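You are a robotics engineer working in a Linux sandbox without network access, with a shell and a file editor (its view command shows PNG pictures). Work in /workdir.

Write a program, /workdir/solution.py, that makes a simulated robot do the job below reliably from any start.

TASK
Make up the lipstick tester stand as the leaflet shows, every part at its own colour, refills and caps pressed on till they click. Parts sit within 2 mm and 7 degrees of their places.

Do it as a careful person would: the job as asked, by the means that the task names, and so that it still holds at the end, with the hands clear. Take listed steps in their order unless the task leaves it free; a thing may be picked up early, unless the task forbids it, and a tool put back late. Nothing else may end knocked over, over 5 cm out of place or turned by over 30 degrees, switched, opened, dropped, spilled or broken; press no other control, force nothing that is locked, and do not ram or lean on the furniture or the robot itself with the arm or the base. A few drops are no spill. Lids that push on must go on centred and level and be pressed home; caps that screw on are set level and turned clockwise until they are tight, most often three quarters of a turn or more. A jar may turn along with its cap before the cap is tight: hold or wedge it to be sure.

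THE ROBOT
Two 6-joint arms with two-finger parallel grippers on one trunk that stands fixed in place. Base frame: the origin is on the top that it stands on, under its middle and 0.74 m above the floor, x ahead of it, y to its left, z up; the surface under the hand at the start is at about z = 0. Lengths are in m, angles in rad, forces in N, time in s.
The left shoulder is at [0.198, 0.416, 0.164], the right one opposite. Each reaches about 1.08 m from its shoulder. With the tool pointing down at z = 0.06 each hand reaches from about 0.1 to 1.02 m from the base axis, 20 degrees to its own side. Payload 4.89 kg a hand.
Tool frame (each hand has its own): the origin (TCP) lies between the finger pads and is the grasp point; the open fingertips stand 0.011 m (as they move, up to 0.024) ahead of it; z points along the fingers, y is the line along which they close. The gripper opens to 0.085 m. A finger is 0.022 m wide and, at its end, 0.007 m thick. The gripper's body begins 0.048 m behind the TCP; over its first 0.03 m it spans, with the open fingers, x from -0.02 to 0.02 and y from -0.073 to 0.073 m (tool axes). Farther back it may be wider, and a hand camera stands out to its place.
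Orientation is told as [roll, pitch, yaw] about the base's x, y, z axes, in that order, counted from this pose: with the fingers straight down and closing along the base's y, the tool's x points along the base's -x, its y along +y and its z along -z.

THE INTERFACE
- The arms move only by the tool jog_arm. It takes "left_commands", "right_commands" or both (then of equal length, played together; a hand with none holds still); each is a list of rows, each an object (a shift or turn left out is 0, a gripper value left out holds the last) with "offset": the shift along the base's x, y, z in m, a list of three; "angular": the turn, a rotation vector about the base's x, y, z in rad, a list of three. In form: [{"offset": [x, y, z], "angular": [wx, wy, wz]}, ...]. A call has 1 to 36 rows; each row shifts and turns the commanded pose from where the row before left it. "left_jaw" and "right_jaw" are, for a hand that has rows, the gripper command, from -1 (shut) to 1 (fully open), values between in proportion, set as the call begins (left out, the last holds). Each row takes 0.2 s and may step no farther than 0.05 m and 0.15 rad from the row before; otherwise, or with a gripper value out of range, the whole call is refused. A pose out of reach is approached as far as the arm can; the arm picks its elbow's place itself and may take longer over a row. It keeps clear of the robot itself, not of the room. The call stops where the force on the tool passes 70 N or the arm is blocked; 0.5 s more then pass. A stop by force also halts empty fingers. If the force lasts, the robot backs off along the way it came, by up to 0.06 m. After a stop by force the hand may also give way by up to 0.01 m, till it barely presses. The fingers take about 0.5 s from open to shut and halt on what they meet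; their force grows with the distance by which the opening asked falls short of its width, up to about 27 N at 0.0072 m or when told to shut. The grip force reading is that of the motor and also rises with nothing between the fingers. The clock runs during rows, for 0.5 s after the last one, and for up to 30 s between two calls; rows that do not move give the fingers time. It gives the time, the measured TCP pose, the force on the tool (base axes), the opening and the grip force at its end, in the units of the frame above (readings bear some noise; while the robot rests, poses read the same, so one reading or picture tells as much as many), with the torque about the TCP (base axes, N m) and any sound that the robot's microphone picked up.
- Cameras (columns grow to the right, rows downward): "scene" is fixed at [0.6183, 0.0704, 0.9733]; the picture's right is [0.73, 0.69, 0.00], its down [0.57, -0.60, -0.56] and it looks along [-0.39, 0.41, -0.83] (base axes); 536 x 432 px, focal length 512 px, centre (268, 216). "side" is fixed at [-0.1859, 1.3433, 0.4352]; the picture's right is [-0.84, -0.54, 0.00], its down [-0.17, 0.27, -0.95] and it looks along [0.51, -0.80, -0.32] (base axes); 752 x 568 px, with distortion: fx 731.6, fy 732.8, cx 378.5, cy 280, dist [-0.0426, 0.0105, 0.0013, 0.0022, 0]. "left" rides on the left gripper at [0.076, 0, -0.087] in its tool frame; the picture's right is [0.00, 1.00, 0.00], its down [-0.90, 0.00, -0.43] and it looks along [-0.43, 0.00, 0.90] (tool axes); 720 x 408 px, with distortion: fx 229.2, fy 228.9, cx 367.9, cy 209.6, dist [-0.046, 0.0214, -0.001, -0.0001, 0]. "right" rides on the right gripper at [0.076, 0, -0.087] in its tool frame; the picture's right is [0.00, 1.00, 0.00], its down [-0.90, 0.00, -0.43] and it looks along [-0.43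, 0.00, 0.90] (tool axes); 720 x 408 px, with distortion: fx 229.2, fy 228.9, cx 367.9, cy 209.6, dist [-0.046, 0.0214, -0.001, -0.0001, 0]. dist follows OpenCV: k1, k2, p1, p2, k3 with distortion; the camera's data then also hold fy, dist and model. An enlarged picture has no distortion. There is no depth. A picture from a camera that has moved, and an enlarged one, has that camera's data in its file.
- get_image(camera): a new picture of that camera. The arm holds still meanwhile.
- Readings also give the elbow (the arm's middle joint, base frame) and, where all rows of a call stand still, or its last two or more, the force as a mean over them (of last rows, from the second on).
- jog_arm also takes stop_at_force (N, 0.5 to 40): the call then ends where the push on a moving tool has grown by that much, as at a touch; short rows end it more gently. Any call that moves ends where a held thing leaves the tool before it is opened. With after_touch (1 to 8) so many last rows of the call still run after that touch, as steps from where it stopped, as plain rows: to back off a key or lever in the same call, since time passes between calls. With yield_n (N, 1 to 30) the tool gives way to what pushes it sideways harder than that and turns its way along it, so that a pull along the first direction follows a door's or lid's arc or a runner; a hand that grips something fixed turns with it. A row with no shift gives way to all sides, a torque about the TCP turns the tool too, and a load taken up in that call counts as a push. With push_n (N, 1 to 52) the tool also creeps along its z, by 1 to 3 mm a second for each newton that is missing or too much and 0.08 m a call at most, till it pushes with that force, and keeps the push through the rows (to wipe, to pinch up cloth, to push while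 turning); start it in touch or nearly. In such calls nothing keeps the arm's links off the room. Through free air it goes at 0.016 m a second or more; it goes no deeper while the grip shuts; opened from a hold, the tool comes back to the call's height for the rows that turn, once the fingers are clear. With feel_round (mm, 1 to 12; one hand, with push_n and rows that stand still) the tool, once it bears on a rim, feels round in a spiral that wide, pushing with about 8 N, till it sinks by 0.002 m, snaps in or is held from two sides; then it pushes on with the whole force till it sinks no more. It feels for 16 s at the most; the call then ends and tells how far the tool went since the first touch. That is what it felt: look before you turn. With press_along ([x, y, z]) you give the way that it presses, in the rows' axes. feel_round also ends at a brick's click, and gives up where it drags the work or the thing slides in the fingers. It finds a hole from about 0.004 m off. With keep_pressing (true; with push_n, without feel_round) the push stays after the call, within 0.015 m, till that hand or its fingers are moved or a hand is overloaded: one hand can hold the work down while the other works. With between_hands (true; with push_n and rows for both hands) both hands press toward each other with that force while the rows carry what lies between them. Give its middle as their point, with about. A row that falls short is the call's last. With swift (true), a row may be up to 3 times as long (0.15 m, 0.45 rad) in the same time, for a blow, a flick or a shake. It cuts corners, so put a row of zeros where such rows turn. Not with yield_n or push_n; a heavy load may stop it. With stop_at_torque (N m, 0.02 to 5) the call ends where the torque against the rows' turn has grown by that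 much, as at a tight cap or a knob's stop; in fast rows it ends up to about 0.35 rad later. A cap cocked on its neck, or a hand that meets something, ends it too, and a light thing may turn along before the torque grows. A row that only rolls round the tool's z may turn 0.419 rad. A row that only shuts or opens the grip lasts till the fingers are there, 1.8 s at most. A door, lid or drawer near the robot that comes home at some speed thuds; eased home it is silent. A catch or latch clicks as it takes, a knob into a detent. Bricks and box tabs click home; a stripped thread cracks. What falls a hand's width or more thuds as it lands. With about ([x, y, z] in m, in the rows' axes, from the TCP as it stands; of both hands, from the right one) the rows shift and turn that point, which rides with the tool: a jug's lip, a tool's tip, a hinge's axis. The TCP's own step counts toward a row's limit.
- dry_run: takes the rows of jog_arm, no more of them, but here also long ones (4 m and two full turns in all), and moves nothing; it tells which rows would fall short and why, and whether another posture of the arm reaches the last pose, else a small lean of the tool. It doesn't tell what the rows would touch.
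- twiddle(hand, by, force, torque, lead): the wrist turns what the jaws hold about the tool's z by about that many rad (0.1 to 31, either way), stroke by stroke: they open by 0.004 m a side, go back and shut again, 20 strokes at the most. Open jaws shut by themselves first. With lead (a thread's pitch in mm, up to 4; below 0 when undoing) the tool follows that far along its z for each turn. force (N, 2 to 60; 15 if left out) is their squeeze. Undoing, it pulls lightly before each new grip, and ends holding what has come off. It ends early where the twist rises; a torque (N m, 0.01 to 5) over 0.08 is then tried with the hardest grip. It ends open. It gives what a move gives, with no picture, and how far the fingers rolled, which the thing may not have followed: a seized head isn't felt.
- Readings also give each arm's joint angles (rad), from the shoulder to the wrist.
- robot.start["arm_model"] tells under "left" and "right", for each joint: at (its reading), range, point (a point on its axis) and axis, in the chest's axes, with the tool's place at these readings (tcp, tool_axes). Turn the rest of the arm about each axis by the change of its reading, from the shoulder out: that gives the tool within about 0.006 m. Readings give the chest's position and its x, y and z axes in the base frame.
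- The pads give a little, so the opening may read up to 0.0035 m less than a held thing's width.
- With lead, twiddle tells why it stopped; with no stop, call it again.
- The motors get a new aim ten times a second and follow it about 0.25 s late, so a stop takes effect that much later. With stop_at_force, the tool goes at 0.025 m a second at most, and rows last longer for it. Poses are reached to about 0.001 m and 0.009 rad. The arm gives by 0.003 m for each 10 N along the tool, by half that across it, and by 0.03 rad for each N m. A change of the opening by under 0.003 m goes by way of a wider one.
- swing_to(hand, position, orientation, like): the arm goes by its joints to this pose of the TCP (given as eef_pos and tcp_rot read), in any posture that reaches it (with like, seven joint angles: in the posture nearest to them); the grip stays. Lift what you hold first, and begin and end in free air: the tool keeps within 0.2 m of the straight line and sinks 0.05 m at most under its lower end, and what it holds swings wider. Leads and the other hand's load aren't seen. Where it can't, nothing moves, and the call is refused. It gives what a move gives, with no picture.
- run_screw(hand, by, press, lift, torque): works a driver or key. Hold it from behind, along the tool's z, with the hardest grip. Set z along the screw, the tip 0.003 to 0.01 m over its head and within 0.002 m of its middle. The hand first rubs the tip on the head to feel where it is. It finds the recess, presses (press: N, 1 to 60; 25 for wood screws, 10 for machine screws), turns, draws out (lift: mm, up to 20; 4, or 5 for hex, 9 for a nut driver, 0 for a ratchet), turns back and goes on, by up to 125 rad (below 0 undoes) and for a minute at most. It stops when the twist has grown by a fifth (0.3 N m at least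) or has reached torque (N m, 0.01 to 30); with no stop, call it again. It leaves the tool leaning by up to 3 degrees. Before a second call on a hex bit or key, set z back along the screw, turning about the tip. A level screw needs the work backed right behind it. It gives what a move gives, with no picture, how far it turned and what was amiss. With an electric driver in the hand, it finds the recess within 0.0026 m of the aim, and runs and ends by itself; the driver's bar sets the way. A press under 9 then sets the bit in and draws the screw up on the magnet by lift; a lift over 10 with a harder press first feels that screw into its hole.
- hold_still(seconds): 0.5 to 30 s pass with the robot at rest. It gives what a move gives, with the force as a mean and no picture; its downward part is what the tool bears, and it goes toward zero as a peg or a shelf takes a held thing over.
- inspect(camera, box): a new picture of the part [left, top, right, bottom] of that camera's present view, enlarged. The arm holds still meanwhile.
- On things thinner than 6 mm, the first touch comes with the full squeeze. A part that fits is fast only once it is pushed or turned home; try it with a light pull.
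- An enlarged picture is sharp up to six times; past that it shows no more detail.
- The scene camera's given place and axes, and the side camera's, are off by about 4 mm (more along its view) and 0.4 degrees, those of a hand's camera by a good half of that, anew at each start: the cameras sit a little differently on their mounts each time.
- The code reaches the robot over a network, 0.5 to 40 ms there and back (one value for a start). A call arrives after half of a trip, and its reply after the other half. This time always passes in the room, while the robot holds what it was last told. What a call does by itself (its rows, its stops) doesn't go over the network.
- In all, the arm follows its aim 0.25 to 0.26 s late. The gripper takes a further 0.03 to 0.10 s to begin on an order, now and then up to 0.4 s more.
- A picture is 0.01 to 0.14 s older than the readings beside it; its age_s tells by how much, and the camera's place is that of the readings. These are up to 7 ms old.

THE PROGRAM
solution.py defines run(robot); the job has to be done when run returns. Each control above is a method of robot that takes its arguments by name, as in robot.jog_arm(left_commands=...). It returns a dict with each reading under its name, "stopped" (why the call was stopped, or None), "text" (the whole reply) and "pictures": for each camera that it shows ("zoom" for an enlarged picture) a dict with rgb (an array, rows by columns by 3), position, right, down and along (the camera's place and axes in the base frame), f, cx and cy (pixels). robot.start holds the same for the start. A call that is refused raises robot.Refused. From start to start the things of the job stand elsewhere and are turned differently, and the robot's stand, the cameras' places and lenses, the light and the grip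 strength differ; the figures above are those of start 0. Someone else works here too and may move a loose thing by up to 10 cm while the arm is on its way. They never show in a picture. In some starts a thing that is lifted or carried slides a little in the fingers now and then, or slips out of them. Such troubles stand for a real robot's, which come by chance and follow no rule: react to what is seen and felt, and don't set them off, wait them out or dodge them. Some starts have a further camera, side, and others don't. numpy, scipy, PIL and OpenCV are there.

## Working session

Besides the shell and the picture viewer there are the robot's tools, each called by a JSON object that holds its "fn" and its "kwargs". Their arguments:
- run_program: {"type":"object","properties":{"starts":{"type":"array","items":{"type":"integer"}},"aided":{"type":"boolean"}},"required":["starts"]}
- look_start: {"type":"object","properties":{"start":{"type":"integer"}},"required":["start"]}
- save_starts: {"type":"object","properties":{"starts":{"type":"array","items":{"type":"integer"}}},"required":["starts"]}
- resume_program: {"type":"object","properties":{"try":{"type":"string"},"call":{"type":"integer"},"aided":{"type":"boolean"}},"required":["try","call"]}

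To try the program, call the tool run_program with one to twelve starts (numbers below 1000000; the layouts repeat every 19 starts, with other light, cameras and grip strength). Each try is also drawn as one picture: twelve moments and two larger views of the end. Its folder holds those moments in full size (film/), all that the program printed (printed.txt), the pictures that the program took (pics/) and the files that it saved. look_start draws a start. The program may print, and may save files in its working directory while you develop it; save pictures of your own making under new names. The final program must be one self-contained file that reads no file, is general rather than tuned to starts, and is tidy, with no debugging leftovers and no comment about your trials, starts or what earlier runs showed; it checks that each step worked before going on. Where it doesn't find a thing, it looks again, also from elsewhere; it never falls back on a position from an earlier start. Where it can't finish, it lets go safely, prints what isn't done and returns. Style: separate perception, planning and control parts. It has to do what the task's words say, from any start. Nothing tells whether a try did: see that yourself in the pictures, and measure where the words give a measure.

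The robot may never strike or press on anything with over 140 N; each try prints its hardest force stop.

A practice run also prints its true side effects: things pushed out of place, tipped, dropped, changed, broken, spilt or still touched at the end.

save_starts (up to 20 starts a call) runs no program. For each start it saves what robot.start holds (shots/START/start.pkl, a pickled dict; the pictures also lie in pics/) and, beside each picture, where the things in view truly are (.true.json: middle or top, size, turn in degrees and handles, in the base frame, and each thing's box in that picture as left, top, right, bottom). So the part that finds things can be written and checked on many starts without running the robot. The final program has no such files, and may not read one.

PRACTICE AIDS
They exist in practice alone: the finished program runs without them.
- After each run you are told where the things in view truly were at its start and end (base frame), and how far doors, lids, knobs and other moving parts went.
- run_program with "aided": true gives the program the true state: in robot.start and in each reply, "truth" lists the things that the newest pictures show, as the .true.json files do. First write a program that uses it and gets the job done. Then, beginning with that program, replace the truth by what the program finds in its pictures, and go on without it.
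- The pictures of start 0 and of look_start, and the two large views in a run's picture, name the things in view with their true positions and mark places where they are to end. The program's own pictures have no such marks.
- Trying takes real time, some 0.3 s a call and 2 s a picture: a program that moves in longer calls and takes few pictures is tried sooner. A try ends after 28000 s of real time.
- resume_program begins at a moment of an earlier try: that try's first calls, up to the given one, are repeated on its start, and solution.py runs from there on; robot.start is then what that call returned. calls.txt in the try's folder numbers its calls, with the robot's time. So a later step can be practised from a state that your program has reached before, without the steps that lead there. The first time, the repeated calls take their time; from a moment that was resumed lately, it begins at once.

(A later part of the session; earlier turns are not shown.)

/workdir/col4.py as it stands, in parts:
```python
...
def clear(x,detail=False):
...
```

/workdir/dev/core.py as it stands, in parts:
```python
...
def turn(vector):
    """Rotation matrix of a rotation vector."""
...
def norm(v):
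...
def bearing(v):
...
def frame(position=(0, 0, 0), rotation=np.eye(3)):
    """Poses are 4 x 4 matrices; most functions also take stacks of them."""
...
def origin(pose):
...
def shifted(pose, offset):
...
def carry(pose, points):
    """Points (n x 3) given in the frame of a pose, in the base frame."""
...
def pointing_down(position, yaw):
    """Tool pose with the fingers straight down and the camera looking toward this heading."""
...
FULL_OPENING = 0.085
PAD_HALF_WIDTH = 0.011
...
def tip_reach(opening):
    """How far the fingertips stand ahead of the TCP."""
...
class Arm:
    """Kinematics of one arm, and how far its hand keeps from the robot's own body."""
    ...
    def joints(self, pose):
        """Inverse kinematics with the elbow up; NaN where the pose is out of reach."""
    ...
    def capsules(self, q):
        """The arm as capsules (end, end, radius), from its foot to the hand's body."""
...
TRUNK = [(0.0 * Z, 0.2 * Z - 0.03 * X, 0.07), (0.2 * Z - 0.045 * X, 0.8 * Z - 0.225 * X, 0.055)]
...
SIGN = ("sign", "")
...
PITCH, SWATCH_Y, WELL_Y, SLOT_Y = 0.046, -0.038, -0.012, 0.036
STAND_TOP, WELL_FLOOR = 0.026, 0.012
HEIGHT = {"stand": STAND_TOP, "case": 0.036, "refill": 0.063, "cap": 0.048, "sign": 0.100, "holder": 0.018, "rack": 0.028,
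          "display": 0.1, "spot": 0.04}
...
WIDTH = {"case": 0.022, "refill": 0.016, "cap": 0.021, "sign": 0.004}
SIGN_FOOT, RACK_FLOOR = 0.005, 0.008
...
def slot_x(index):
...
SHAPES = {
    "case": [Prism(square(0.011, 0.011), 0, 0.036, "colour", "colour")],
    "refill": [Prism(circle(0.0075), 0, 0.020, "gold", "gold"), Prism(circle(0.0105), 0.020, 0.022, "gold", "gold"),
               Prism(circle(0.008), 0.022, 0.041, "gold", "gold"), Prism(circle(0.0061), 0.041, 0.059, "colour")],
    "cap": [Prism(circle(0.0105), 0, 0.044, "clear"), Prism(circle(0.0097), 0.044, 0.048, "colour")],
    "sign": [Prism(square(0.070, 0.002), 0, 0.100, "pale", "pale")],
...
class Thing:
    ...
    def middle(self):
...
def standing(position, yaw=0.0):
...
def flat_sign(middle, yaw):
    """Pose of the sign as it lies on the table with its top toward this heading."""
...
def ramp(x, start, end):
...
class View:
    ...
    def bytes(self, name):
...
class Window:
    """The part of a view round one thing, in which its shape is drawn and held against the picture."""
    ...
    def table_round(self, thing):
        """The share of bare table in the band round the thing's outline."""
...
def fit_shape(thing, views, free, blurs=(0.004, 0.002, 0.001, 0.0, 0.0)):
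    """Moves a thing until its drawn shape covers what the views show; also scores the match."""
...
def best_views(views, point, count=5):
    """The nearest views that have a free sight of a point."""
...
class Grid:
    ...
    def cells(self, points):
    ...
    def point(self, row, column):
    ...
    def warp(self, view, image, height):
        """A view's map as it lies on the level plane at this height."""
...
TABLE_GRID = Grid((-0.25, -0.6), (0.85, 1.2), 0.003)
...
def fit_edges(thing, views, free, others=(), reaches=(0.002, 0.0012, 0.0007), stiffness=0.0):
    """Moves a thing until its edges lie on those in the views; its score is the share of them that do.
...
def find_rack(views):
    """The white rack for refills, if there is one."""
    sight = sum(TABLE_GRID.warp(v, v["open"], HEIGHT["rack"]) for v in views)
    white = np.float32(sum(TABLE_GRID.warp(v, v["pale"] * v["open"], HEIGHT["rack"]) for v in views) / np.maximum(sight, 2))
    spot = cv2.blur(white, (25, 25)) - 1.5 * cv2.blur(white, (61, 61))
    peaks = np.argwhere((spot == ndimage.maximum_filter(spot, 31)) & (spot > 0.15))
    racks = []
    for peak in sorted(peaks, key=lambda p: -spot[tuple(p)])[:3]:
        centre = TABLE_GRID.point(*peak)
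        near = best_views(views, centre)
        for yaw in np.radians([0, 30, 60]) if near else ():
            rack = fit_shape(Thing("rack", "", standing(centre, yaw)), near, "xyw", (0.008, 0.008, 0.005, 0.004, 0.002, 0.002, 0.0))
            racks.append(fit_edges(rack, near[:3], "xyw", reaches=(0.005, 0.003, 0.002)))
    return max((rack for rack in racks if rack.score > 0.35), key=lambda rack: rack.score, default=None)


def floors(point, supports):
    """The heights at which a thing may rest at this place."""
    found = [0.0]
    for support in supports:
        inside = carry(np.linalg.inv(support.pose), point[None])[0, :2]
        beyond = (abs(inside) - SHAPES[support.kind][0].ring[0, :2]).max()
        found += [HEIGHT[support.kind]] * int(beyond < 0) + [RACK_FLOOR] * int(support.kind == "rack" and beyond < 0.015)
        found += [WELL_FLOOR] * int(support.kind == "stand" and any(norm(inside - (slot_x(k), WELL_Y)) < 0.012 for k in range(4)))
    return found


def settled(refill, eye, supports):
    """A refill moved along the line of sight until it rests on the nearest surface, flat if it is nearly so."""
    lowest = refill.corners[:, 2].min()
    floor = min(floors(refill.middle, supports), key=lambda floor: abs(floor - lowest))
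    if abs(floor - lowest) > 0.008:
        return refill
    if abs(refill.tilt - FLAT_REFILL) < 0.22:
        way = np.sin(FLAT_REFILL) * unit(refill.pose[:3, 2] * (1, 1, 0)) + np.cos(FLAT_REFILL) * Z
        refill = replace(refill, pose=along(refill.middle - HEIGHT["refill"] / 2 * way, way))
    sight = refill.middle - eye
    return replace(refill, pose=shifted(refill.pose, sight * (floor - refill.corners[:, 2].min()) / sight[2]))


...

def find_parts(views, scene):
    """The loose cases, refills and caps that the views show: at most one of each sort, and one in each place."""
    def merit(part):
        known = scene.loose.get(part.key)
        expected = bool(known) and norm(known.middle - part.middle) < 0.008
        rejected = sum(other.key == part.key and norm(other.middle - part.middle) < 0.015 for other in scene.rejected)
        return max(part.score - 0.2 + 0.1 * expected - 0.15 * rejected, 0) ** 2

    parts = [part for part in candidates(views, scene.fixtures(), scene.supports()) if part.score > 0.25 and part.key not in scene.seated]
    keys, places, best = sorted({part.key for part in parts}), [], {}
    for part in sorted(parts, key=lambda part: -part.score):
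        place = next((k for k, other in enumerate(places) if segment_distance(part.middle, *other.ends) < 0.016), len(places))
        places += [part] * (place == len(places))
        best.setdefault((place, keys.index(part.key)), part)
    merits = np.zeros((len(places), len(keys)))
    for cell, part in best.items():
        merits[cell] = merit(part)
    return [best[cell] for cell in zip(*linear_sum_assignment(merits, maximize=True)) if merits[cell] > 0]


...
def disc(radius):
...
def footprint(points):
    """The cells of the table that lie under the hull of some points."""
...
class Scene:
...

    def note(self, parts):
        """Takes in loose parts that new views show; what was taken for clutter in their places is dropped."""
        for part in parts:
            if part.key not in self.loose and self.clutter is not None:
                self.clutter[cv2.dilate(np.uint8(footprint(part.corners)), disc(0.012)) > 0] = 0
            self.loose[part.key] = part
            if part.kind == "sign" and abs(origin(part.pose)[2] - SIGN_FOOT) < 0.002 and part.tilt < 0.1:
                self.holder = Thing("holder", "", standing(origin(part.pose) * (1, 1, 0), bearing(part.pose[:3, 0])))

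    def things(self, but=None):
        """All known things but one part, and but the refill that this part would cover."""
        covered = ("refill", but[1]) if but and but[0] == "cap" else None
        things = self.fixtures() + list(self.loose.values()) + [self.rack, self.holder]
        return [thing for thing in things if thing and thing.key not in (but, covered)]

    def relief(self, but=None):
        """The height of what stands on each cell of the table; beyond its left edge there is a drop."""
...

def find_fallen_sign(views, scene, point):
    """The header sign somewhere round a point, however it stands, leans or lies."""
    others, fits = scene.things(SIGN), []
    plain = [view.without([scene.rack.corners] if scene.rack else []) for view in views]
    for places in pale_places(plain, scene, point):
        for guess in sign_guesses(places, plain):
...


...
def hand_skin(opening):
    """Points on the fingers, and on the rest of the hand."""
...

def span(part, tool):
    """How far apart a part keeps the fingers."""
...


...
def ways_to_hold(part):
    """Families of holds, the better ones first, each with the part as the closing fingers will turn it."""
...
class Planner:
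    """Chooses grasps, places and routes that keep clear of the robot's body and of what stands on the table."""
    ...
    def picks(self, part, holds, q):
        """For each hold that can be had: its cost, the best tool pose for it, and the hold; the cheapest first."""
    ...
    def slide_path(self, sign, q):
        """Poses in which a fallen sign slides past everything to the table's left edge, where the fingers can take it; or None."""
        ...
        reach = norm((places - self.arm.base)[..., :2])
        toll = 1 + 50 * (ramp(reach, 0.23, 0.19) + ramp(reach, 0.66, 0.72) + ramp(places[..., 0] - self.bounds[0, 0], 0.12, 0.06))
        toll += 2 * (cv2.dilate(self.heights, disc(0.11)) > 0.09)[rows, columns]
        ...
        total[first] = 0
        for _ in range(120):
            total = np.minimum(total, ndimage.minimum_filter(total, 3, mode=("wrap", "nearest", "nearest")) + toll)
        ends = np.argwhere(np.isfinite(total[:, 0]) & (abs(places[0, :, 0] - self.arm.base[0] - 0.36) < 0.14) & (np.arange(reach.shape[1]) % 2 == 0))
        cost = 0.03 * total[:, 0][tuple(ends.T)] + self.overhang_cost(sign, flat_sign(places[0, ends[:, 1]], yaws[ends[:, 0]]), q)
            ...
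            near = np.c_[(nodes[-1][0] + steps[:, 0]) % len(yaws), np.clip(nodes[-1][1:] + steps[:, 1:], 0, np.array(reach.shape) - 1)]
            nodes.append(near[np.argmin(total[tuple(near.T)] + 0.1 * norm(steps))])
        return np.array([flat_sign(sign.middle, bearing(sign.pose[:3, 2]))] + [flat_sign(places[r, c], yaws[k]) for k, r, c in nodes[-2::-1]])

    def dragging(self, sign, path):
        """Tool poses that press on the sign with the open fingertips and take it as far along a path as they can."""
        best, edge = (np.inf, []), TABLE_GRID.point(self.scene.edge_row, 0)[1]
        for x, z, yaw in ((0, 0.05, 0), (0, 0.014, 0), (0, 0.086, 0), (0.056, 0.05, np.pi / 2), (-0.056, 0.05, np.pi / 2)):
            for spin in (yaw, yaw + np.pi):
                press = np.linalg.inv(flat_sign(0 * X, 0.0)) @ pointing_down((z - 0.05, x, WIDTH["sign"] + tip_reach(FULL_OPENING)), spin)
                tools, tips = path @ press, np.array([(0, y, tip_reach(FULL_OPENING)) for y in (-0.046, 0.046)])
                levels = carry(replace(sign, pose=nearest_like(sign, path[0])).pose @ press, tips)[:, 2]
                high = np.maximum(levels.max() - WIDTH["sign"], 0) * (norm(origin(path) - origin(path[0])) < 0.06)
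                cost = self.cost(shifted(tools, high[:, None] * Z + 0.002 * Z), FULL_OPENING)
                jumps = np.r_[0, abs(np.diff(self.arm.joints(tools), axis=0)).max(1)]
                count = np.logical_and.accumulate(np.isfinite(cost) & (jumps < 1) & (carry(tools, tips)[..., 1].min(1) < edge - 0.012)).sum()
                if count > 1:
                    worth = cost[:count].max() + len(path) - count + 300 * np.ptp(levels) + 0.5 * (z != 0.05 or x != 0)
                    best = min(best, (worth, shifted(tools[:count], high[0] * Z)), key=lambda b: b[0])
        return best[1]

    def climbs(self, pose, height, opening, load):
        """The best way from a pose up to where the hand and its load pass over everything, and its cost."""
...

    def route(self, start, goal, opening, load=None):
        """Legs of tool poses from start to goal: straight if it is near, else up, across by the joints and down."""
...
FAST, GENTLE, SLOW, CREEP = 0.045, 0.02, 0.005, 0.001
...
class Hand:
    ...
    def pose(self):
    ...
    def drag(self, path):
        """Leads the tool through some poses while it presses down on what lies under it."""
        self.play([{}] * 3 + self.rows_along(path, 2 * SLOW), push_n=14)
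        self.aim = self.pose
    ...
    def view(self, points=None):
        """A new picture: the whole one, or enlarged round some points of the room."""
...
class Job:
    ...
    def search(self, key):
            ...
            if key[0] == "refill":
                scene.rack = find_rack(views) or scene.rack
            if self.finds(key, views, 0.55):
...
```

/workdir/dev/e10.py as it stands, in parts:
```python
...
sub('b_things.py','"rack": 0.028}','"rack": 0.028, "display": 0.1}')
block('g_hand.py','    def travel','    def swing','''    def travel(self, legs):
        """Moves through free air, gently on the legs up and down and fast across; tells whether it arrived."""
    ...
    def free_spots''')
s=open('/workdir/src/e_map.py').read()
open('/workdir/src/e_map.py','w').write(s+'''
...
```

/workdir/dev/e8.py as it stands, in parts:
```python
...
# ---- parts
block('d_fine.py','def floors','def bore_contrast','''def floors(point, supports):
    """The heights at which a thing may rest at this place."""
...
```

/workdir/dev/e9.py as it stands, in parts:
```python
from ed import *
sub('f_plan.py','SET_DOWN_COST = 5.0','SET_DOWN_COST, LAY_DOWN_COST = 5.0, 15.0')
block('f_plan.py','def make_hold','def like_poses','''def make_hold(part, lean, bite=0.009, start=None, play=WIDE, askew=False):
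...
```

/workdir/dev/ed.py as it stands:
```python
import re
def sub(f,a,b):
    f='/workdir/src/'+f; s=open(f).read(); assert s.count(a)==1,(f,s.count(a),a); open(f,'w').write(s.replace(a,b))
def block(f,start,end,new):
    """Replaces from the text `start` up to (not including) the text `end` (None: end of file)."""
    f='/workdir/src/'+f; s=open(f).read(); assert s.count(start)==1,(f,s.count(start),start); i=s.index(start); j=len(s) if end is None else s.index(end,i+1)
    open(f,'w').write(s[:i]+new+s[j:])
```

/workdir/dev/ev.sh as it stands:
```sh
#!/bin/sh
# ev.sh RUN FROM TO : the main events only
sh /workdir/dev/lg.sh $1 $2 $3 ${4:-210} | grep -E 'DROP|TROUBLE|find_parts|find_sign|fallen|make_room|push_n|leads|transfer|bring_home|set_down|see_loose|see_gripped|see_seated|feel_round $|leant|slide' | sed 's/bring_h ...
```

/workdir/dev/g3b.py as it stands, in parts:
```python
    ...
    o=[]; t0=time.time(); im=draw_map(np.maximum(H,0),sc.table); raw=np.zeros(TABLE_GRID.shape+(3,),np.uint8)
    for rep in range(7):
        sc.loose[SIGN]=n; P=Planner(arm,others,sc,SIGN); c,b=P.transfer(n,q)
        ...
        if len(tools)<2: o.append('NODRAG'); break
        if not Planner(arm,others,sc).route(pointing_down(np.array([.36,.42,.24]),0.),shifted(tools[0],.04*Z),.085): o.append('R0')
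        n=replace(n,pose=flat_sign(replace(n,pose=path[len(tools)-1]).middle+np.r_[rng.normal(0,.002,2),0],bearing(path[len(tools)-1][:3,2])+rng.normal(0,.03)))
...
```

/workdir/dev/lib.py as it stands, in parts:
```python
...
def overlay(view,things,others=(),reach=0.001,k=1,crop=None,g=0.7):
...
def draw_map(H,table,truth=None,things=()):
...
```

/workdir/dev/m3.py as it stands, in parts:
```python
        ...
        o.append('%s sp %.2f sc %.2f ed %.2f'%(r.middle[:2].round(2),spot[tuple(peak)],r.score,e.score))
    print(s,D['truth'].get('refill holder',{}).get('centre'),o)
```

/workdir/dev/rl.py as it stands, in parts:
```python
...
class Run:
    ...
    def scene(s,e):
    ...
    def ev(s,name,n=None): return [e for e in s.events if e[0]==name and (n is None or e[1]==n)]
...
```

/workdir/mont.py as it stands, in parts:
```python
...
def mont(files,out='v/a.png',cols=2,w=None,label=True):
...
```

```bash
cd /workdir/dev; export OMP_NUM_THREADS=1; cat > g5.py <<'E'
from rl import *
from core import *
from lib import draw_map
R=Run('020_start15'); e=[x for x in R.events if x[0]=='see_loose' and x[1]>130][0]; sc=R.scene(e); arm,rarm=Arm('left',R.start),Arm('right',R.start)
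others=TRUNK+rarm.capsules(np.array([0.5,0,1.05,2.62,np.pi/2,0.6])); key=('refill','red'); p=sc.loose[key]; print(p.middle,np.degrees(p.tilt),sc.rack and sc.rack.middle,sc.rack and np.degrees(bearing(sc.rack.pose[:3,0])))
P=Planner(arm,others,sc,key); q=arm.joints(pointing_down(np.array([.36,.42,.24]),0.))
for turned,holds in ways_to_hold(p): print(len(holds),[(round(c,1),h.lean) for c,_,h in P.picks(turned,holds,q)][:6])
H=sc.relief(key); r,c_=np.int32(TABLE_GRID.cells(p.middle)[::-1]+.5); np.set_printoptions(linewidth=250); print(np.int32(1000*H[r-20:r+21:2,c_-20:c_+21:2]))
im=draw_map(np.maximum(H,0),sc.table); cv2.imwrite('/workdir/v/a.png',im)
E
python g5.py
```

```text
[0.1544 0.2727 0.0396] 0.8855847303942198 [0.1717 0.3014 0.014 ] 14.031034306730357
14 []
36 []
[[  0   0   0   0   0   0   0   0   0   0   0   0   0   0   0   0   0   0   0   0   0]
 [  0   0   0   0   0   0   0   0   0   0   0   0   0   0   0   0   0   0   0   0   0]
 [  0   0   0   0   0   0   0   0   0   0   0   0   0   0   0   0   0   0   0   0   0]
 [  0   0   0   0   0   0   0   0   0   0   0   0   0   0   0   0   0   0   0   0   0]
 [  0   0   0   0   0   0   0   0   0   0   0   0   0   0   0   0   0   0   0   0   0]
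 [  0   0   0   0   0   0   0  28   0   0   0   0   0   0   0   0   0   0   0   0   0]
 [  0   0   0   0   0   0   0  28  28  28  28  28  40  40  55  55  55  40   0   0   0]
 [  0   0   0   0   0   0   0  28  28  28  28  28  40  40  70  70  70  55  70 100  40]
 [  0   0   0   0   0   0  28  28  28  28  28  28  28  55  55  70  85 100 100 100 100]
 [  0   0   0   0   0   0  28  28  28  28  28  28  28  55  55 115 149 154 146 100 115]
 [  0   0   0   0   0   0  28  28  28  28  28  28  28  40  55 115 160 165 157 100 115]
 [  0   0   0   0   0   0  28  28  28  28  28  28  28  85  70  70 115 171 169 100  85]
 [  0   0   0   0   0  40  40  28  28  28  28  28  28  85  70  85  70  70  85  85  70]
 [  0   0   0  15  40  40  40  55  28  28  28  28  28 115 100 166 166 100 100  85 100]
 [  0   0   0  15  40  40  55  55  28  28  28  28  28 115 115 171 179 100 100  85 100]
 [  0   0   0  26  40  40  55  55  28  28  28  28  40  85 165 168 182 178 100  85 100]
 [  0   0   0  26  40  40  55  55  55  28  28  40  40  55 100 115 178 100 100  85  85]
 [  0   0  26  40  40  55  55  55  55  40  40  40  70  70 100  85 178  85  85  85  85]
 [  0   0  26  40  40  55  55  55  55  55  55  55  70  70 100 100  70  85  85  85  85]
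 [  0   0   0   0  40  55  55  55  55  55  55  55  55  55  70 100  70  70  70  85  85]
 [  0   0   0  28  28  28  55  55  55  55  55  55  55  55  70  70  70  70  70  70  70]]
```

View /workdir/v/a.png

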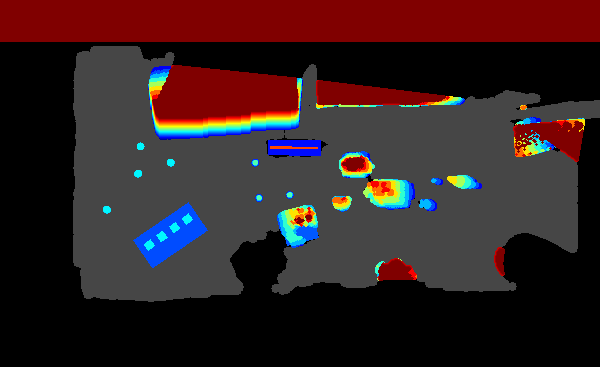

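```bash
cd /workdir/dev; export OMP_NUM_THREADS=1; cat > g6.py <<'E'
from rl import *
from core import *
R=Run(sys.argv[1]); e=R.ev('find_parts')[0]; V=R.views(e); sc=R.scene(e); print('rack',sc.rack and (sc.rack.middle,sc.rack.score), len(V)); T=[x[5]['refill holder'] for x in R.events if 'refill holder' in x[5]][0]; print(T['centre'],T['yaw'])
views=V
sight = sum(TABLE_GRID.warp(v, v["open"], HEIGHT["rack"]) for v in views)
white = np.float32(sum(TABLE_GRID.warp(v, v["pale"] * v["open"], HEIGHT["rack"]) for v in views) / np.maximum(sight, 2))
spot = cv2.blur(white, (25, 25)) - 1.5 * cv2.blur(white, (61, 61))
peaks = np.argwhere((spot == ndimage.maximum_filter(spot, 31)) & (spot > 0.05))
for peak in sorted(peaks, key=lambda p: -spot[tuple(p)])[:5]:
    centre = TABLE_GRID.point(*peak); near = best_views(views, centre); o=[]
    for yaw in np.radians([0, 30, 60]) if near else ():
        rack = fit_shape(Thing("rack", "", standing(centre, yaw)), near, "xyw", (0.008, 0.008, 0.005, 0.004, 0.002, 0.002, 0.0)); r2=fit_edges(rack, near[:3], "xyw", reaches=(0.005, 0.003, 0.002))
        o.append('%.2f %.2f %s %.0f'%(rack.score,r2.score,np.round(r2.middle[:2],3),np.degrees(bearing(r2.pose[:3,0]))))
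    print(centre,'%.2f'%spot[tuple(peak)],len(near),o)
t=Thing('rack','',standing(np.r_[T['centre'][:2],0],np.radians(T['yaw'])))
N=best_views(V,t.middle,3); ims=[overlay(v,[t],k=2,crop=(420,320)) for v in N]
for v in N:
    w=object.__new__(View); w.__dict__.update(v.__dict__); w.rgb=np.repeat(v.bytes('pale')[...,None],3,2); ims.append(overlay(w,[t],k=2,crop=(420,320)))
mont(ims,'/workdir/v/a.png',3,w=400)
E
python g6.py 020_start15
```

```text
rack (array([-0.212 , -0.3795,  0.014 ]), 0.7252747252747253) 14
[0.172, 0.302, 0.014] -76.0
[0.269 0.018 0.   ] 0.42 5 ['0.53 0.10 [0.273 0.02 ] -5', '0.53 0.08 [0.27  0.022] 39', '0.52 0.09 [0.275 0.023] 55']
[0.179 0.315 0.   ] 0.30 5 ['0.82 0.72 [0.171 0.301] 14', '0.83 0.72 [0.171 0.301] 14', '0.45 0.09 [0.173 0.305] 58']
[ 0.71  -0.318  0.   ] 0.18 2 ['0.22 0.12 [ 0.706 -0.293] -4', '0.18 0.08 [ 0.709 -0.294] 34', '0.26 0.11 [ 0.708 -0.294] 73']
[-0.25 -0.45  0.  ] 0.15 1 ['0.39 0.06 [-0.245 -0.45 ] -1', '0.30 0.08 [-0.242 -0.456] 18', '0.56 0.74 [-0.252 -0.444] 58']
[-0.25  -0.057  0.   ] 0.15 2 ['0.38 0.24 [-0.264 -0.065] -0', '0.30 0.09 [-0.272 -0.065] 32', '0.30 0.09 [-0.273 -0.07 ] 58']
```

View /workdir/v/a.png

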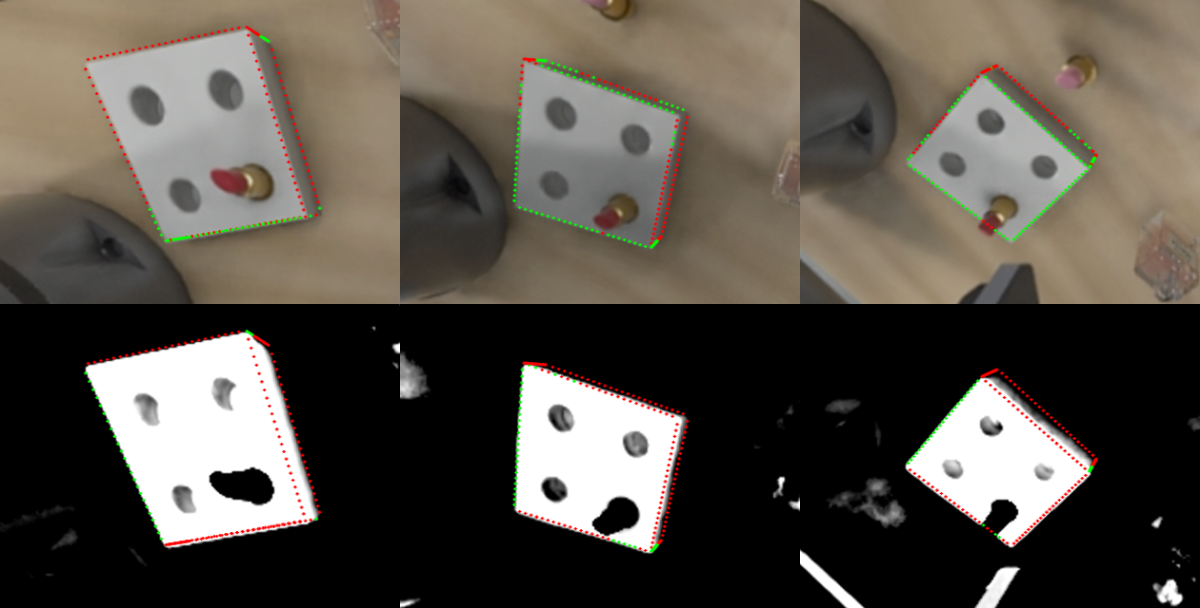

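```bash
cd /workdir/dev; export OMP_NUM_THREADS=1; python - <<'E'
from ed import *
block('d_fine.py','    for peak in sorted(peaks, key=lambda p: -spot[tuple(p)])[:3]:','def floors','''    for peak in sorted(peaks, key=lambda p: -spot[tuple(p)])[:4]:
        centre = TABLE_GRID.point(*peak)
        near = best_views(views, centre)
        for yaw in np.radians([0, 30, 60]) if len(near) > 1 else ():
            rough = fit_shape(Thing("rack", "", standing(centre, yaw)), near, "xyw", (0.008, 0.008, 0.005, 0.004, 0.002, 0.002, 0.0))
            rack = fit_edges(rough, near[:3], "xyw", reaches=(0.005, 0.003, 0.002))
            if rack.score > 0.3 and max(Window(view, rack).table_round(rack) for view in near) > 0.3:
                racks.append(replace(rack, score=(rough.score + rack.score) / 2))
    return max((rack for rack in racks if rack.score > 0.4), key=lambda rack: rack.score, default=None)


''')
block('d_fine.py','    found = [0.0]\n','def settled','''    found, covered = [], False
    for support in supports:
        inside = carry(np.linalg.inv(support.pose), point[None])[0, :2]
        beyond = (abs(inside) - SHAPES[support.kind][0].ring[0, :2]).max()
        found += [HEIGHT[support.kind]] * int(beyond < 0) + [RACK_FLOOR] * int(support.kind == "rack" and beyond < 0.015)
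        found += [WELL_FLOOR] * int(support.kind == "stand" and any(norm(inside - (slot_x(k), WELL_Y)) < 0.012 for k in range(4)))
        covered |= beyond < -0.012
    return found if covered else found + [0.0]


''')
block('e_map.py','    def note(self, parts):','    def things(','''    def clear(self, thing):
        """Drops what was taken for clutter in the place of a thing."""
        if self.clutter is not None:
            self.clutter[cv2.dilate(np.uint8(footprint(thing.corners)), disc(0.012)) > 0] = 0

    def note(self, parts):
        """Takes in loose parts that new views show."""
        for part in parts:
            if part.key not in self.loose:
                self.clear(part)
            self.loose[part.key] = part
            if part.kind == "sign" and abs(origin(part.pose)[2] - SIGN_FOOT) < 0.002 and part.tilt < 0.1:
                self.holder = Thing("holder", "", standing(origin(part.pose) * (1, 1, 0), bearing(part.pose[:3, 0])))

    def note_rack(self, rack):
        if rack:
            self.rack = rack
            self.clear(rack)

''')
sub('h_job.py','scene.rack = find_rack(views) or scene.rack','scene.note_rack(find_rack(views))')
E
cd ..; sh build.sh; cd dev; sh ev.sh 020_start10 29 35 900 | cut -c1-900; cat p1.py
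cat > g7.py <<'E'
from rl import *
from core import *
import os
for d in sorted(glob.glob('/workdir/runs/0[12]*_start*')):
    n=d.split('/')[-1]
    if not os.path.exists(d+'/rec.pkl') or n<sys.argv[1]: continue
    R=Run(n); E=R.ev('find_parts')
    if not E or len(E[0])<7 or E[0][1]>45: continue
    V=R.views(E[0]); r=find_rack(V); T=[x[5]['refill holder'] for x in R.events if 'refill holder' in x[5]]
    print(n,r and ('%.2f'%r.score,np.round(r.middle[:2],3)),T and T[0]['centre'],flush=True)
E
python g7.py 010
```

```text
#31 30s find_sign sign 0.91 err (-1.0 1.3 -0.0) t0/0
#31 30s find_parts orange case 0.77 err (-0.1 0.2 0.0) t0/0; pink case 0.70 err (-0.9 0.4 0.0) tilt 0/0; pink cap 0.68 err (-0.2 -0.3 0.0) tilt 0/0; orange refill 0.68 err (-1.1 0.1 0.4) tilt 97/98; red case 0.68 err (-0.4 -0.0 0.0) tilt 0/0; purple case 0.58 err (-0.5 -0.9 0.0) tilt 0/0; orange cap 0.55 err (0.4 -0.5 0.0) tilt 0/0; red cap 0.55 err (-0.3 -0.2 0.0) tilt 0/0; purple cap 0.53 err (-0.3 -0.3 0.0) tilt 0/0; purple refill 0.48 err (0.2 -0.9 0.5) tilt 0/0; red refill 0.47 err (-0.5 0.8 0.9) tilt 3/0; pink refill 0.41 err (-1.6 0.5 0.9) tilt 3/0
from lib import *
from core import *
import time
for s in map(int,sys.argv[1:]):
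    t0=time.time(); D,cam,V,stand,cols,parts,sign=perceive(s); T=D['truth']
    bias=stand.middle-T['black tester stand']['centre']
    false=[]; got={}
    for p in parts+[sign]:
        t=T[tname(p)]; e=(p.middle-t['centre']-bias)*1000
        if norm(e)<8 and abs(np.degrees(p.tilt)-t['tilt'])<15: got[p.name]=(p.score,norm(e),p,t)
        else: false.append('%s %.2f %s t%.0f'%(p.name,p.score,p.middle.round(2),np.degrees(p.tilt)))
    miss=[n for n in [f'{c} {k}' for c in COLOURS for k in('case','cap','refill')]+['sign'] if n not in got]
    ks=lambda k:[v for n,v in got.items() if n.endswith(k)] or [(0,0)]
    print(s,'%.0fs'%(time.time()-t0),' '.join('%s %.2f/%.1f'%(k,min(v[0] for v in ks(k)),max(v[1] for v in ks(k))) for k in('case','cap','refill','sign')),
      'bore %.2f'%min(bore_contrast(v[2],best_views(V,v[2].middle)) for v in ks('case')),'yaw',max(abs(round(np.degrees(wrap(bearing(v[2].pose[:3,0])-np.radians(v[3]['yaw']),np.pi/2)))) for v in ks('case')),[(round(np.degrees(v[2].tilt)),v[3]['tilt']) for v in ks('refill') if v[2].tilt>.06 or v[3]['tilt']],'MISS' if miss else '',miss or '',false,flush=True)
013_start0 ('0.75', array([0.259, 0.27 ])) [0.26, 0.27, 0.014]
013_start1 ('0.56', array([ 0.222, -0.235])) [0.222, -0.224, 0.014]
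013_start12 ('0.78', array([0.256, 0.322])) [0.256, 0.322, 0.014]
013_start6 ('0.72', array([0.272, 0.354])) [0.272, 0.354, 0.014]
013_start7 ('0.74', array([0.26, 0.32])) [0.26, 0.32, 0.014]
015_start21 ('0.77', array([0.26 , 0.271])) [0.26, 0.27, 0.014]
015_start22 ('0.82', array([0.26, 0.32])) [0.26, 0.32, 0.014]
015_start28 ('0.71', array([0.26 , 0.281])) [0.26, 0.281, 0.014]
016_start21 ('0.79', array([0.26, 0.27])) [0.26, 0.27, 0.014]
016_start22 ('0.82', array([0.259, 0.32 ])) [0.26, 0.32, 0.014]
016_start28 ('0.70', array([0.26 , 0.281])) [0.26, 0.281, 0.014]
016_start7 ('0.73', array([0.26 , 0.321])) [0.26, 0.32, 0.014]
020_start10 ('0.75', array([0.28 , 0.281])) [0.281, 0.281, 0.014]
020_start11 ('0.79', array([0.26, 0.32])) [0.26, 0.32, 0.014]
020_start15 ('0.77', array([0.171, 0.301])) [0.172, 0.302, 0.014]
020_start16 ('0.80', array([0.263, 0.361])) [0.263, 0.361, 0.014]
020_start2 ('0.79', array([0.26, 0.27])) [0.26, 0.27, 0.014]
020_start3 ('0.81', array([0.26, 0.32])) [0.26, 0.32, 0.014]
```

```bash
cd /workdir/dev; export OMP_NUM_THREADS=1; cat > g8.py <<'E'
from rl import *
from core import *
R=Run('020_start10'); e=R.ev('see_loose',88)[0]; v=R.view(e); p=e[2][0]; sc=R.scene(e); print(p.middle,e[5].get('orange lipstick case'))
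print([R.calls[k][2].get('truth') and [t['centre'] for t in R.calls[k][2]['truth'] if t['name']=='orange lipstick case'] for k in range(20,98)])
mont([overlay(v,[p])],'/workdir/v/a.png',1,w=600)
E
python g8.py | tr -d ' ' | sed 's/None,//g; s/\[\],//g'
```

```text
[0.47690.92920.018]{'name':'orangelipstickcase','centre':[0.459,0.872,0.018],'size':[0.022,0.022,0.036],'yaw':-117.0,'tilt':0,'foot_top_z':[0.0,0.036]}
[[[0.477,0.929,0.018]],[[0.477,0.929,0.018]],[[0.477,0.929,0.018]],[[0.477,0.929,0.018]],[[0.477,0.929,0.018]],[[0.477,0.929,0.018]],[[0.477,0.929,0.018]],[[0.477,0.929,0.018]],[[0.477,0.929,0.018]],[[0.477,0.929,0.018]],[[0.477,0.929,0.018]],[[0.477,0.929,0.018]],[[0.477,0.929,0.018]],[[0.477,0.929,0.018]],[[0.477,0.929,0.018]],[[0.477,0.929,0.018]],[[0.477,0.929,0.018]],[[0.477,0.929,0.018]],[[0.477,0.929,0.018]],[[0.477,0.929,0.018]],[[0.477,0.929,0.018]],[[0.477,0.929,0.018]],[[0.477,0.929,0.018]],[[0.477,0.929,0.018]],[[0.477,0.929,0.018]],[[0.477,0.929,0.018]],[[0.477,0.929,0.018]],[[0.477,0.929,0.018]],[[0.477,0.929,0.018]],[[0.477,0.929,0.018]],[[0.477,0.929,0.018]],[[0.477,0.929,0.018]],[[0.477,0.929,0.018]],[[0.477,0.929,0.018]],[[0.477,0.929,0.018]],[[0.477,0.929,0.018]],[[0.477,0.929,0.018]],[[0.477,0.929,0.018]],[[0.477,0.929,0.018]],[[0.477,0.929,0.018]],[[0.477,0.929,0.018]],[[0.477,0.929,0.018]],[[0.477,0.929,0.018]],[[0.477,0.929,0.018]],[[0.477,0.929,0.018]],[[0.477,0.929,0.018]],[[0.477,0.929,0.018]],[[0.477,0.929,0.018]],[[0.477,0.929,0.018]],[[0.477,0.929,0.018]],[[0.477,0.929,0.018]],[[0.477,0.929,0.018]],[[0.477,0.929,0.018]],[[0.477,0.929,0.018]],[[0.477,0.929,0.018]],[[0.477,0.929,0.018]],[[0.477,0.929,0.018]],[[0.477,0.929,0.018]],[[0.477,0.929,0.018]],[[0.477,0.929,0.018]],[[0.477,0.929,0.018]],[[0.477,0.929,0.018]],[[0.477,0.929,0.018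]],[[0.477,0.929,0.018]],[[0.477,0.929,0.018]],[[0.477,0.929,0.018]],[[0.459,0.872,0.018]],[[0.459,0.872,0.018]],[[0.456,0.864,0.018]],[[0.456,0.864,0.018]],[[0.456,0.864,0.018]],[[0.456,0.864,0.018]],[[0.456,0.864,0.018]],[[0.456,0.864,0.018]],[[0.456,0.864,0.018]],[[0.456,0.864,0.018]],[[0.456,0.864,0.018]],[[0.456,0.864,0.018]]]
```

View /workdir/v/a.png

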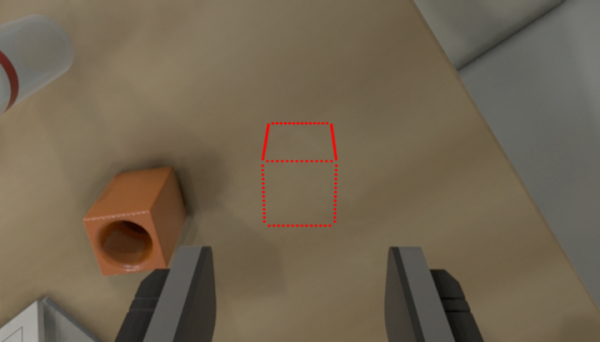

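```bash
cd /workdir/dev; export OMP_NUM_THREADS=1; cat > g9.py <<'E'
from rl import *
from core import *
from lib import draw_map
ims=[]
for a in sys.argv[1:]:
    n,ks=a.split(':'); R=Run(n); arm,rarm=Arm('left',R.start),Arm('right',R.start); others=TRUNK+rarm.capsules(np.array([0.5,0,1.05,2.62,np.pi/2,0.6]))
    for k in eval(ks+','):
        e=R.ev('find_fallen_sign',k)[0]; sc=R.scene(e); s=e[3]; sc.loose[SIGN]=s; P=Planner(arm,others,sc,SIGN); q=arm.joints(e[4][0]); path=P.slide_path(s,q)
        tools=P.dragging(s,path if len(path)<11 else path[:-5]); print(n,k,len(tools),len(path))
        raw=np.zeros(TABLE_GRID.shape+(3,),np.uint8); im=draw_map(np.maximum(sc.relief(SIGN),0),sc.table); K=2
        im=cv2.resize(im,None,fx=K,fy=K,interpolation=cv2.INTER_NEAREST)
        def px(p): c_=TABLE_GRID.cells(p); return np.int32(K*np.c_[TABLE_GRID.shape[0]-.5-c_[:,1],TABLE_GRID.shape[1]-.5-c_[:,0]])
        for x in path[::4]: cv2.polylines(im,[cv2.convexHull(px(replace(s,pose=x).corners))],True,(0,200,0),1)
        cv2.polylines(im,[cv2.convexHull(px(s.corners))],True,(255,255,255),2)
        for t in tools: cv2.polylines(im,[px(carry(t,np.array([(0,-.046,0),(0,.046,0)])))],False,(255,0,255),1)
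        ims.append(im[150:660,120:620])
mont(ims,'/workdir/v/a.png',3,w=420)
E
python g9.py 020_start11:316,337,358 020_start16:315,336,357
```

```text
020_start11 316 25 30
020_start11 337 2 29
020_start11 358 0 28
020_start16 315 9 49
020_start16 336 6 41
020_start16 357 0 36
```

View /workdir/v/a.png

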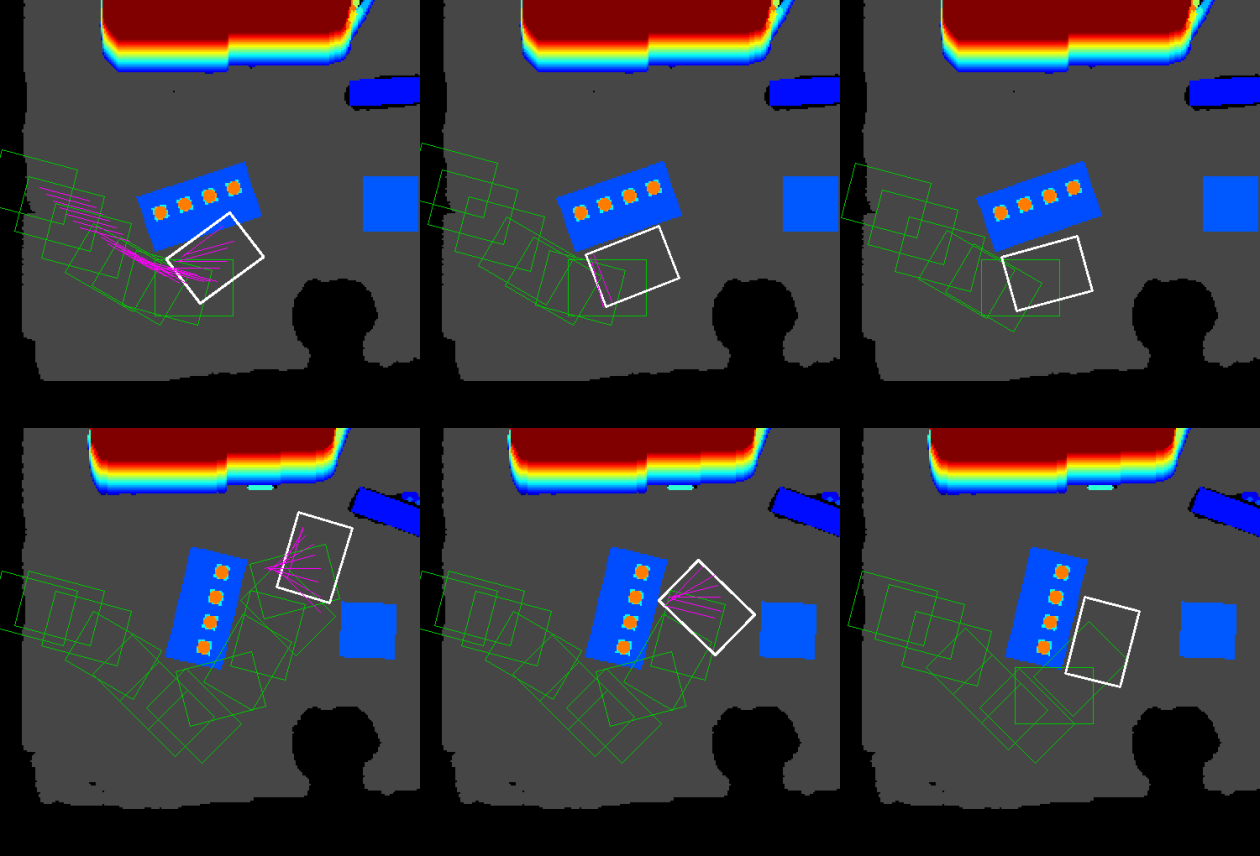

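```bash
cd /workdir/dev; export OMP_NUM_THREADS=1; python - <<'E'
from ed import *
sub('f_plan.py',"toll = 1 + 50 * (ramp(reach, 0.23, 0.19) + ramp(reach, 0.66, 0.72) + ramp(places[..., 0] - self.bounds[0, 0], 0.12, 0.06))",
 "toll = 1 + 4 * ramp(reach, 0.26, 0.19) + 50 * (ramp(reach, 0.19, 0.17) + ramp(reach, 0.66, 0.72) + ramp(places[..., 0] - self.bounds[0, 0], 0.12, 0.06))")
sub('f_plan.py','''            total = np.minimum(total, ndimage.minimum_filter(total, 3, mode=("wrap", "nearest", "nearest")) + toll)
''','''            slid = ndimage.minimum_filter(total, (1, 3, 3))
            total = np.minimum(total, np.minimum(slid, ndimage.minimum_filter1d(slid, 3, 0, mode="wrap") + 0.9) + toll)
''')
sub('f_plan.py',"total[tuple(near.T)] + 0.1 * norm(steps))])","total[tuple(near.T)] + 0.9 * abs(steps[:, 0]) + 0.02 * norm(steps))])")
block('f_plan.py','    def dragging(','    def climbs(','''    def dragging(self, sign, path):
        """Tool poses that press on the sign with the open fingertips and take it as far along a path as they can."""
        best, edge = (np.inf, []), TABLE_GRID.point(self.scene.edge_row, 0)[1]
        face = sign.pose[:3, 1] / sign.pose[2, 1]
        for press, tips, doubt in presses():
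            tools, tips = path @ press, carry(path, tips)
            levels = sign.middle[2] - (tips[0] - sign.middle)[:, :2] @ face[:2]
            high = max(levels.max() - WIDTH["sign"] / 2, 0) * (norm(origin(path) - origin(path[0])) < 0.06)
            cost = self.cost(shifted(tools, high[:, None] * Z + 0.002 * Z), FULL_OPENING)
            jumps = np.r_[0, abs(np.diff(self.arm.joints(tools), axis=0)).max(1)]
            count = np.logical_and.accumulate((cost < 9) & (jumps < 1) & (tips[..., 1].max(1) < edge + 0.03) & (tips[..., 1].min(1) < edge - 0.012)).sum()
            if count > 1:
                worth = cost[:count].max() + 2 * (len(path) - count) + 300 * np.ptp(levels) + doubt
                best = min(best, (worth, shifted(tools[:count], high[0] * Z)), key=lambda b: b[0])
        return best[1]

''')
sub('f_plan.py','def span(part, tool):','''def presses():
    """Ways to press on the lying sign with the open fingertips: the tool's pose and the tips in its frame, and a doubt."""
    places = [(0, 0, yaw) for yaw in range(0, 360, 30)] + [(side * 0.036, 0, yaw) for side in (1, -1) for yaw in (0, 180)]
    places += [(0, side * 0.056, yaw) for side in (1, -1) for yaw in (90, 270)]
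    for (x, y, yaw), lean in itertools.product(places, np.radians([0, 20, -20, 35, -35])):
        touch = np.linalg.inv(flat_sign(0 * X, 0.0)) @ pointing_down((x, y, WIDTH["sign"]), np.radians(yaw))
        tool = touch @ frame(0 * X, turn(lean * Y)) @ frame((np.sign(lean) * PAD_HALF_WIDTH, 0, -tip_reach(FULL_OPENING)))
        yield tool, carry(touch, np.array([0.046 * Y, -0.046 * Y])), 0.5 * bool(x or y) + 3 * abs(lean) + 1.5 * (not y) * np.sin(np.radians(yaw)) ** 2


def span(part, tool):''')
sub('g_hand.py','2 * SLOW), push_n=14)','2 * SLOW), push_n=14, press_along=[0, 0, -1])')
s=open('g3.py').read().replace("range(7)","range(9)").replace("route(pointing_down(np.array([.36,.42,.24]),0.),shifted(tools[0]","route(shifted(tools[0],.16*Z),shifted(tools[0]"); open('g3.py','w').write(s); open('g3b.py','w').write(s.replace('v/a.png','v/b.png'))
E
cd ..; sh build.sh; cd dev; python - <<'E'
from core import *
for tool,tips,d in list(presses())[:5]:
    t=flat_sign(0*X,0.)@tool; print(np.round(carry(t,hand_skin(.085)[0])[:,2].min(),4),np.round(carry(flat_sign(0*X,0.),tips),3).tolist(),d)
E
python g9.py 020_start11:316,337,358 020_start16:315,336,357; (python g3.py 'range(0,38,2)' > o1.txt 2>&1) & python g3b.py 'range(3,38,2)' > o2.txt 2>&1; wait; cat o1.txt o2.txt
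```

```text
0.004 [[0.0, 0.046, 0.004], [0.0, -0.046, 0.004]] 0.0
0.004 [[0.0, 0.046, 0.004], [0.0, -0.046, 0.004]] 1.0471975511965976
0.004 [[0.0, 0.046, 0.004], [0.0, -0.046, 0.004]] 1.0471975511965976
0.004 [[0.0, 0.046, 0.004], [0.0, -0.046, 0.004]] 1.832595714594046
0.004 [[0.0, 0.046, 0.004], [0.0, -0.046, 0.004]] 1.832595714594046
020_start11 316 26 31
020_start11 337 25 30
020_start11 358 24 29
020_start16 315 20 53
020_start16 336 12 44
020_start16 357 7 39
0 6s 30/35 6/6 c3.7 lean -15 hd -46 x0.37 q5 45
2 5s 24/29 6/6 c3.7 lean -15 hd -46 x0.32 q5 50
4 5s 39/44 hit11 6/6 c4.0 lean -15 hd -29 x0.39 q5 30
6 5s 38/43 6/6 c5.8 lean -15 hd -31 x0.41 q5 31
8 5s 10/15 6/6 c4.5 lean -15 hd -47 x0.43 q5 41
10 5s 39/44 6/6 c4.1 lean -15 hd -33 x0.32 q5 39
12 5s 36/41 6/6 c6.7 lean -15 hd -28 x0.43 q5 26
14 7s 8/33 21/26 6/6 c4.1 lean -15 hd -29 x0.27 q5 40
16 4s 11/16 6/6 c4.3 lean -15 hd -30 x0.36 q5 33
18 5s 13/18 6/6 c3.9 lean -15 hd -32 x0.37 q5 34
20 10s 41/46 6/6 c4.5 lean -15 hd -28 x0.50 q5 8 R2
22 5s 31/36 6/6 c4.1 lean -15 hd -28 x0.29 q5 38
24 6s 37/42 6/6 c3.8 lean -15 hd -77 x0.33 q5 64
26 4s 6/11 6/6 c4.0 lean -15 hd -31 x0.39 q5 32
28 5s 55/60 hit65 6/6 c5.0 lean -15 hd -32 x0.42 q5 31
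30 4s 38/43 6/6 c4.1 lean -15 hd -30 x0.34 q5 36
32 5s 33/38 6/6 c4.1 lean -15 hd -31 x0.29 q5 39
34 5s 34/39 6/6 c4.5 lean -15 hd -31 x0.32 q5 38
36 5s 30/35 6/6 c4.1 lean -15 hd -43 x0.36 q5 44
3 5s 39/44 6/6 c4.1 lean -15 hd -29 x0.39 q5 31
5 6s 39/44 6/6 c3.7 lean -15 hd -135 x0.38 q5 90
7 5s 43/48 6/6 c4.0 lean -15 hd -30 x0.34 q5 35
9 8s 9/54 hit212 41/46 hit212 6/6 c4.4 lean -15 hd -29 x0.41 q5 28
11 4s 15/20 6/6 c4.1 lean -15 hd -30 x0.27 q5 41
13 4s 17/22 6/6 c4.1 lean -15 hd -29 x0.27 q5 40
15 5s 30/35 6/6 c4.5 lean -15 hd -28 x0.27 q5 40
17 5s 17/22 6/6 c4.1 lean -15 hd -28 x0.43 q5 26
19 5s 9/14 6/6 c4.1 lean -15 hd -46 x0.37 q5 45
21 5s 27/32 6/6 c3.7 lean -15 hd -44 x0.31 q5 48
23 5s 40/45 hit10 6/6 c4.0 lean -15 hd -30 x0.39 q5 31
25 5s 38/43 6/6 c5.3 lean -15 hd -29 x0.41 q5 29
27 5s 12/17 6/6 c4.0 lean -15 hd -27 x0.34 q5 33
29 2s 7/7 c4.1 lean -15 hd -33 x0.30 q5 41
31 5s 39/44 6/6 c6.6 lean -15 hd -29 x0.44 q5 27
33 14s 15/70 hit452 10/56 hit452 5/47 hit124 5/43 hit124 2/39 hit124 0/38 hit174 NODRAG
35 4s 13/18 6/6 c4.3 lean -15 hd -31 x0.29 q5 39
37 5s 15/20 6/6 c4.0 lean -15 hd -31 x0.36 q5 34
```

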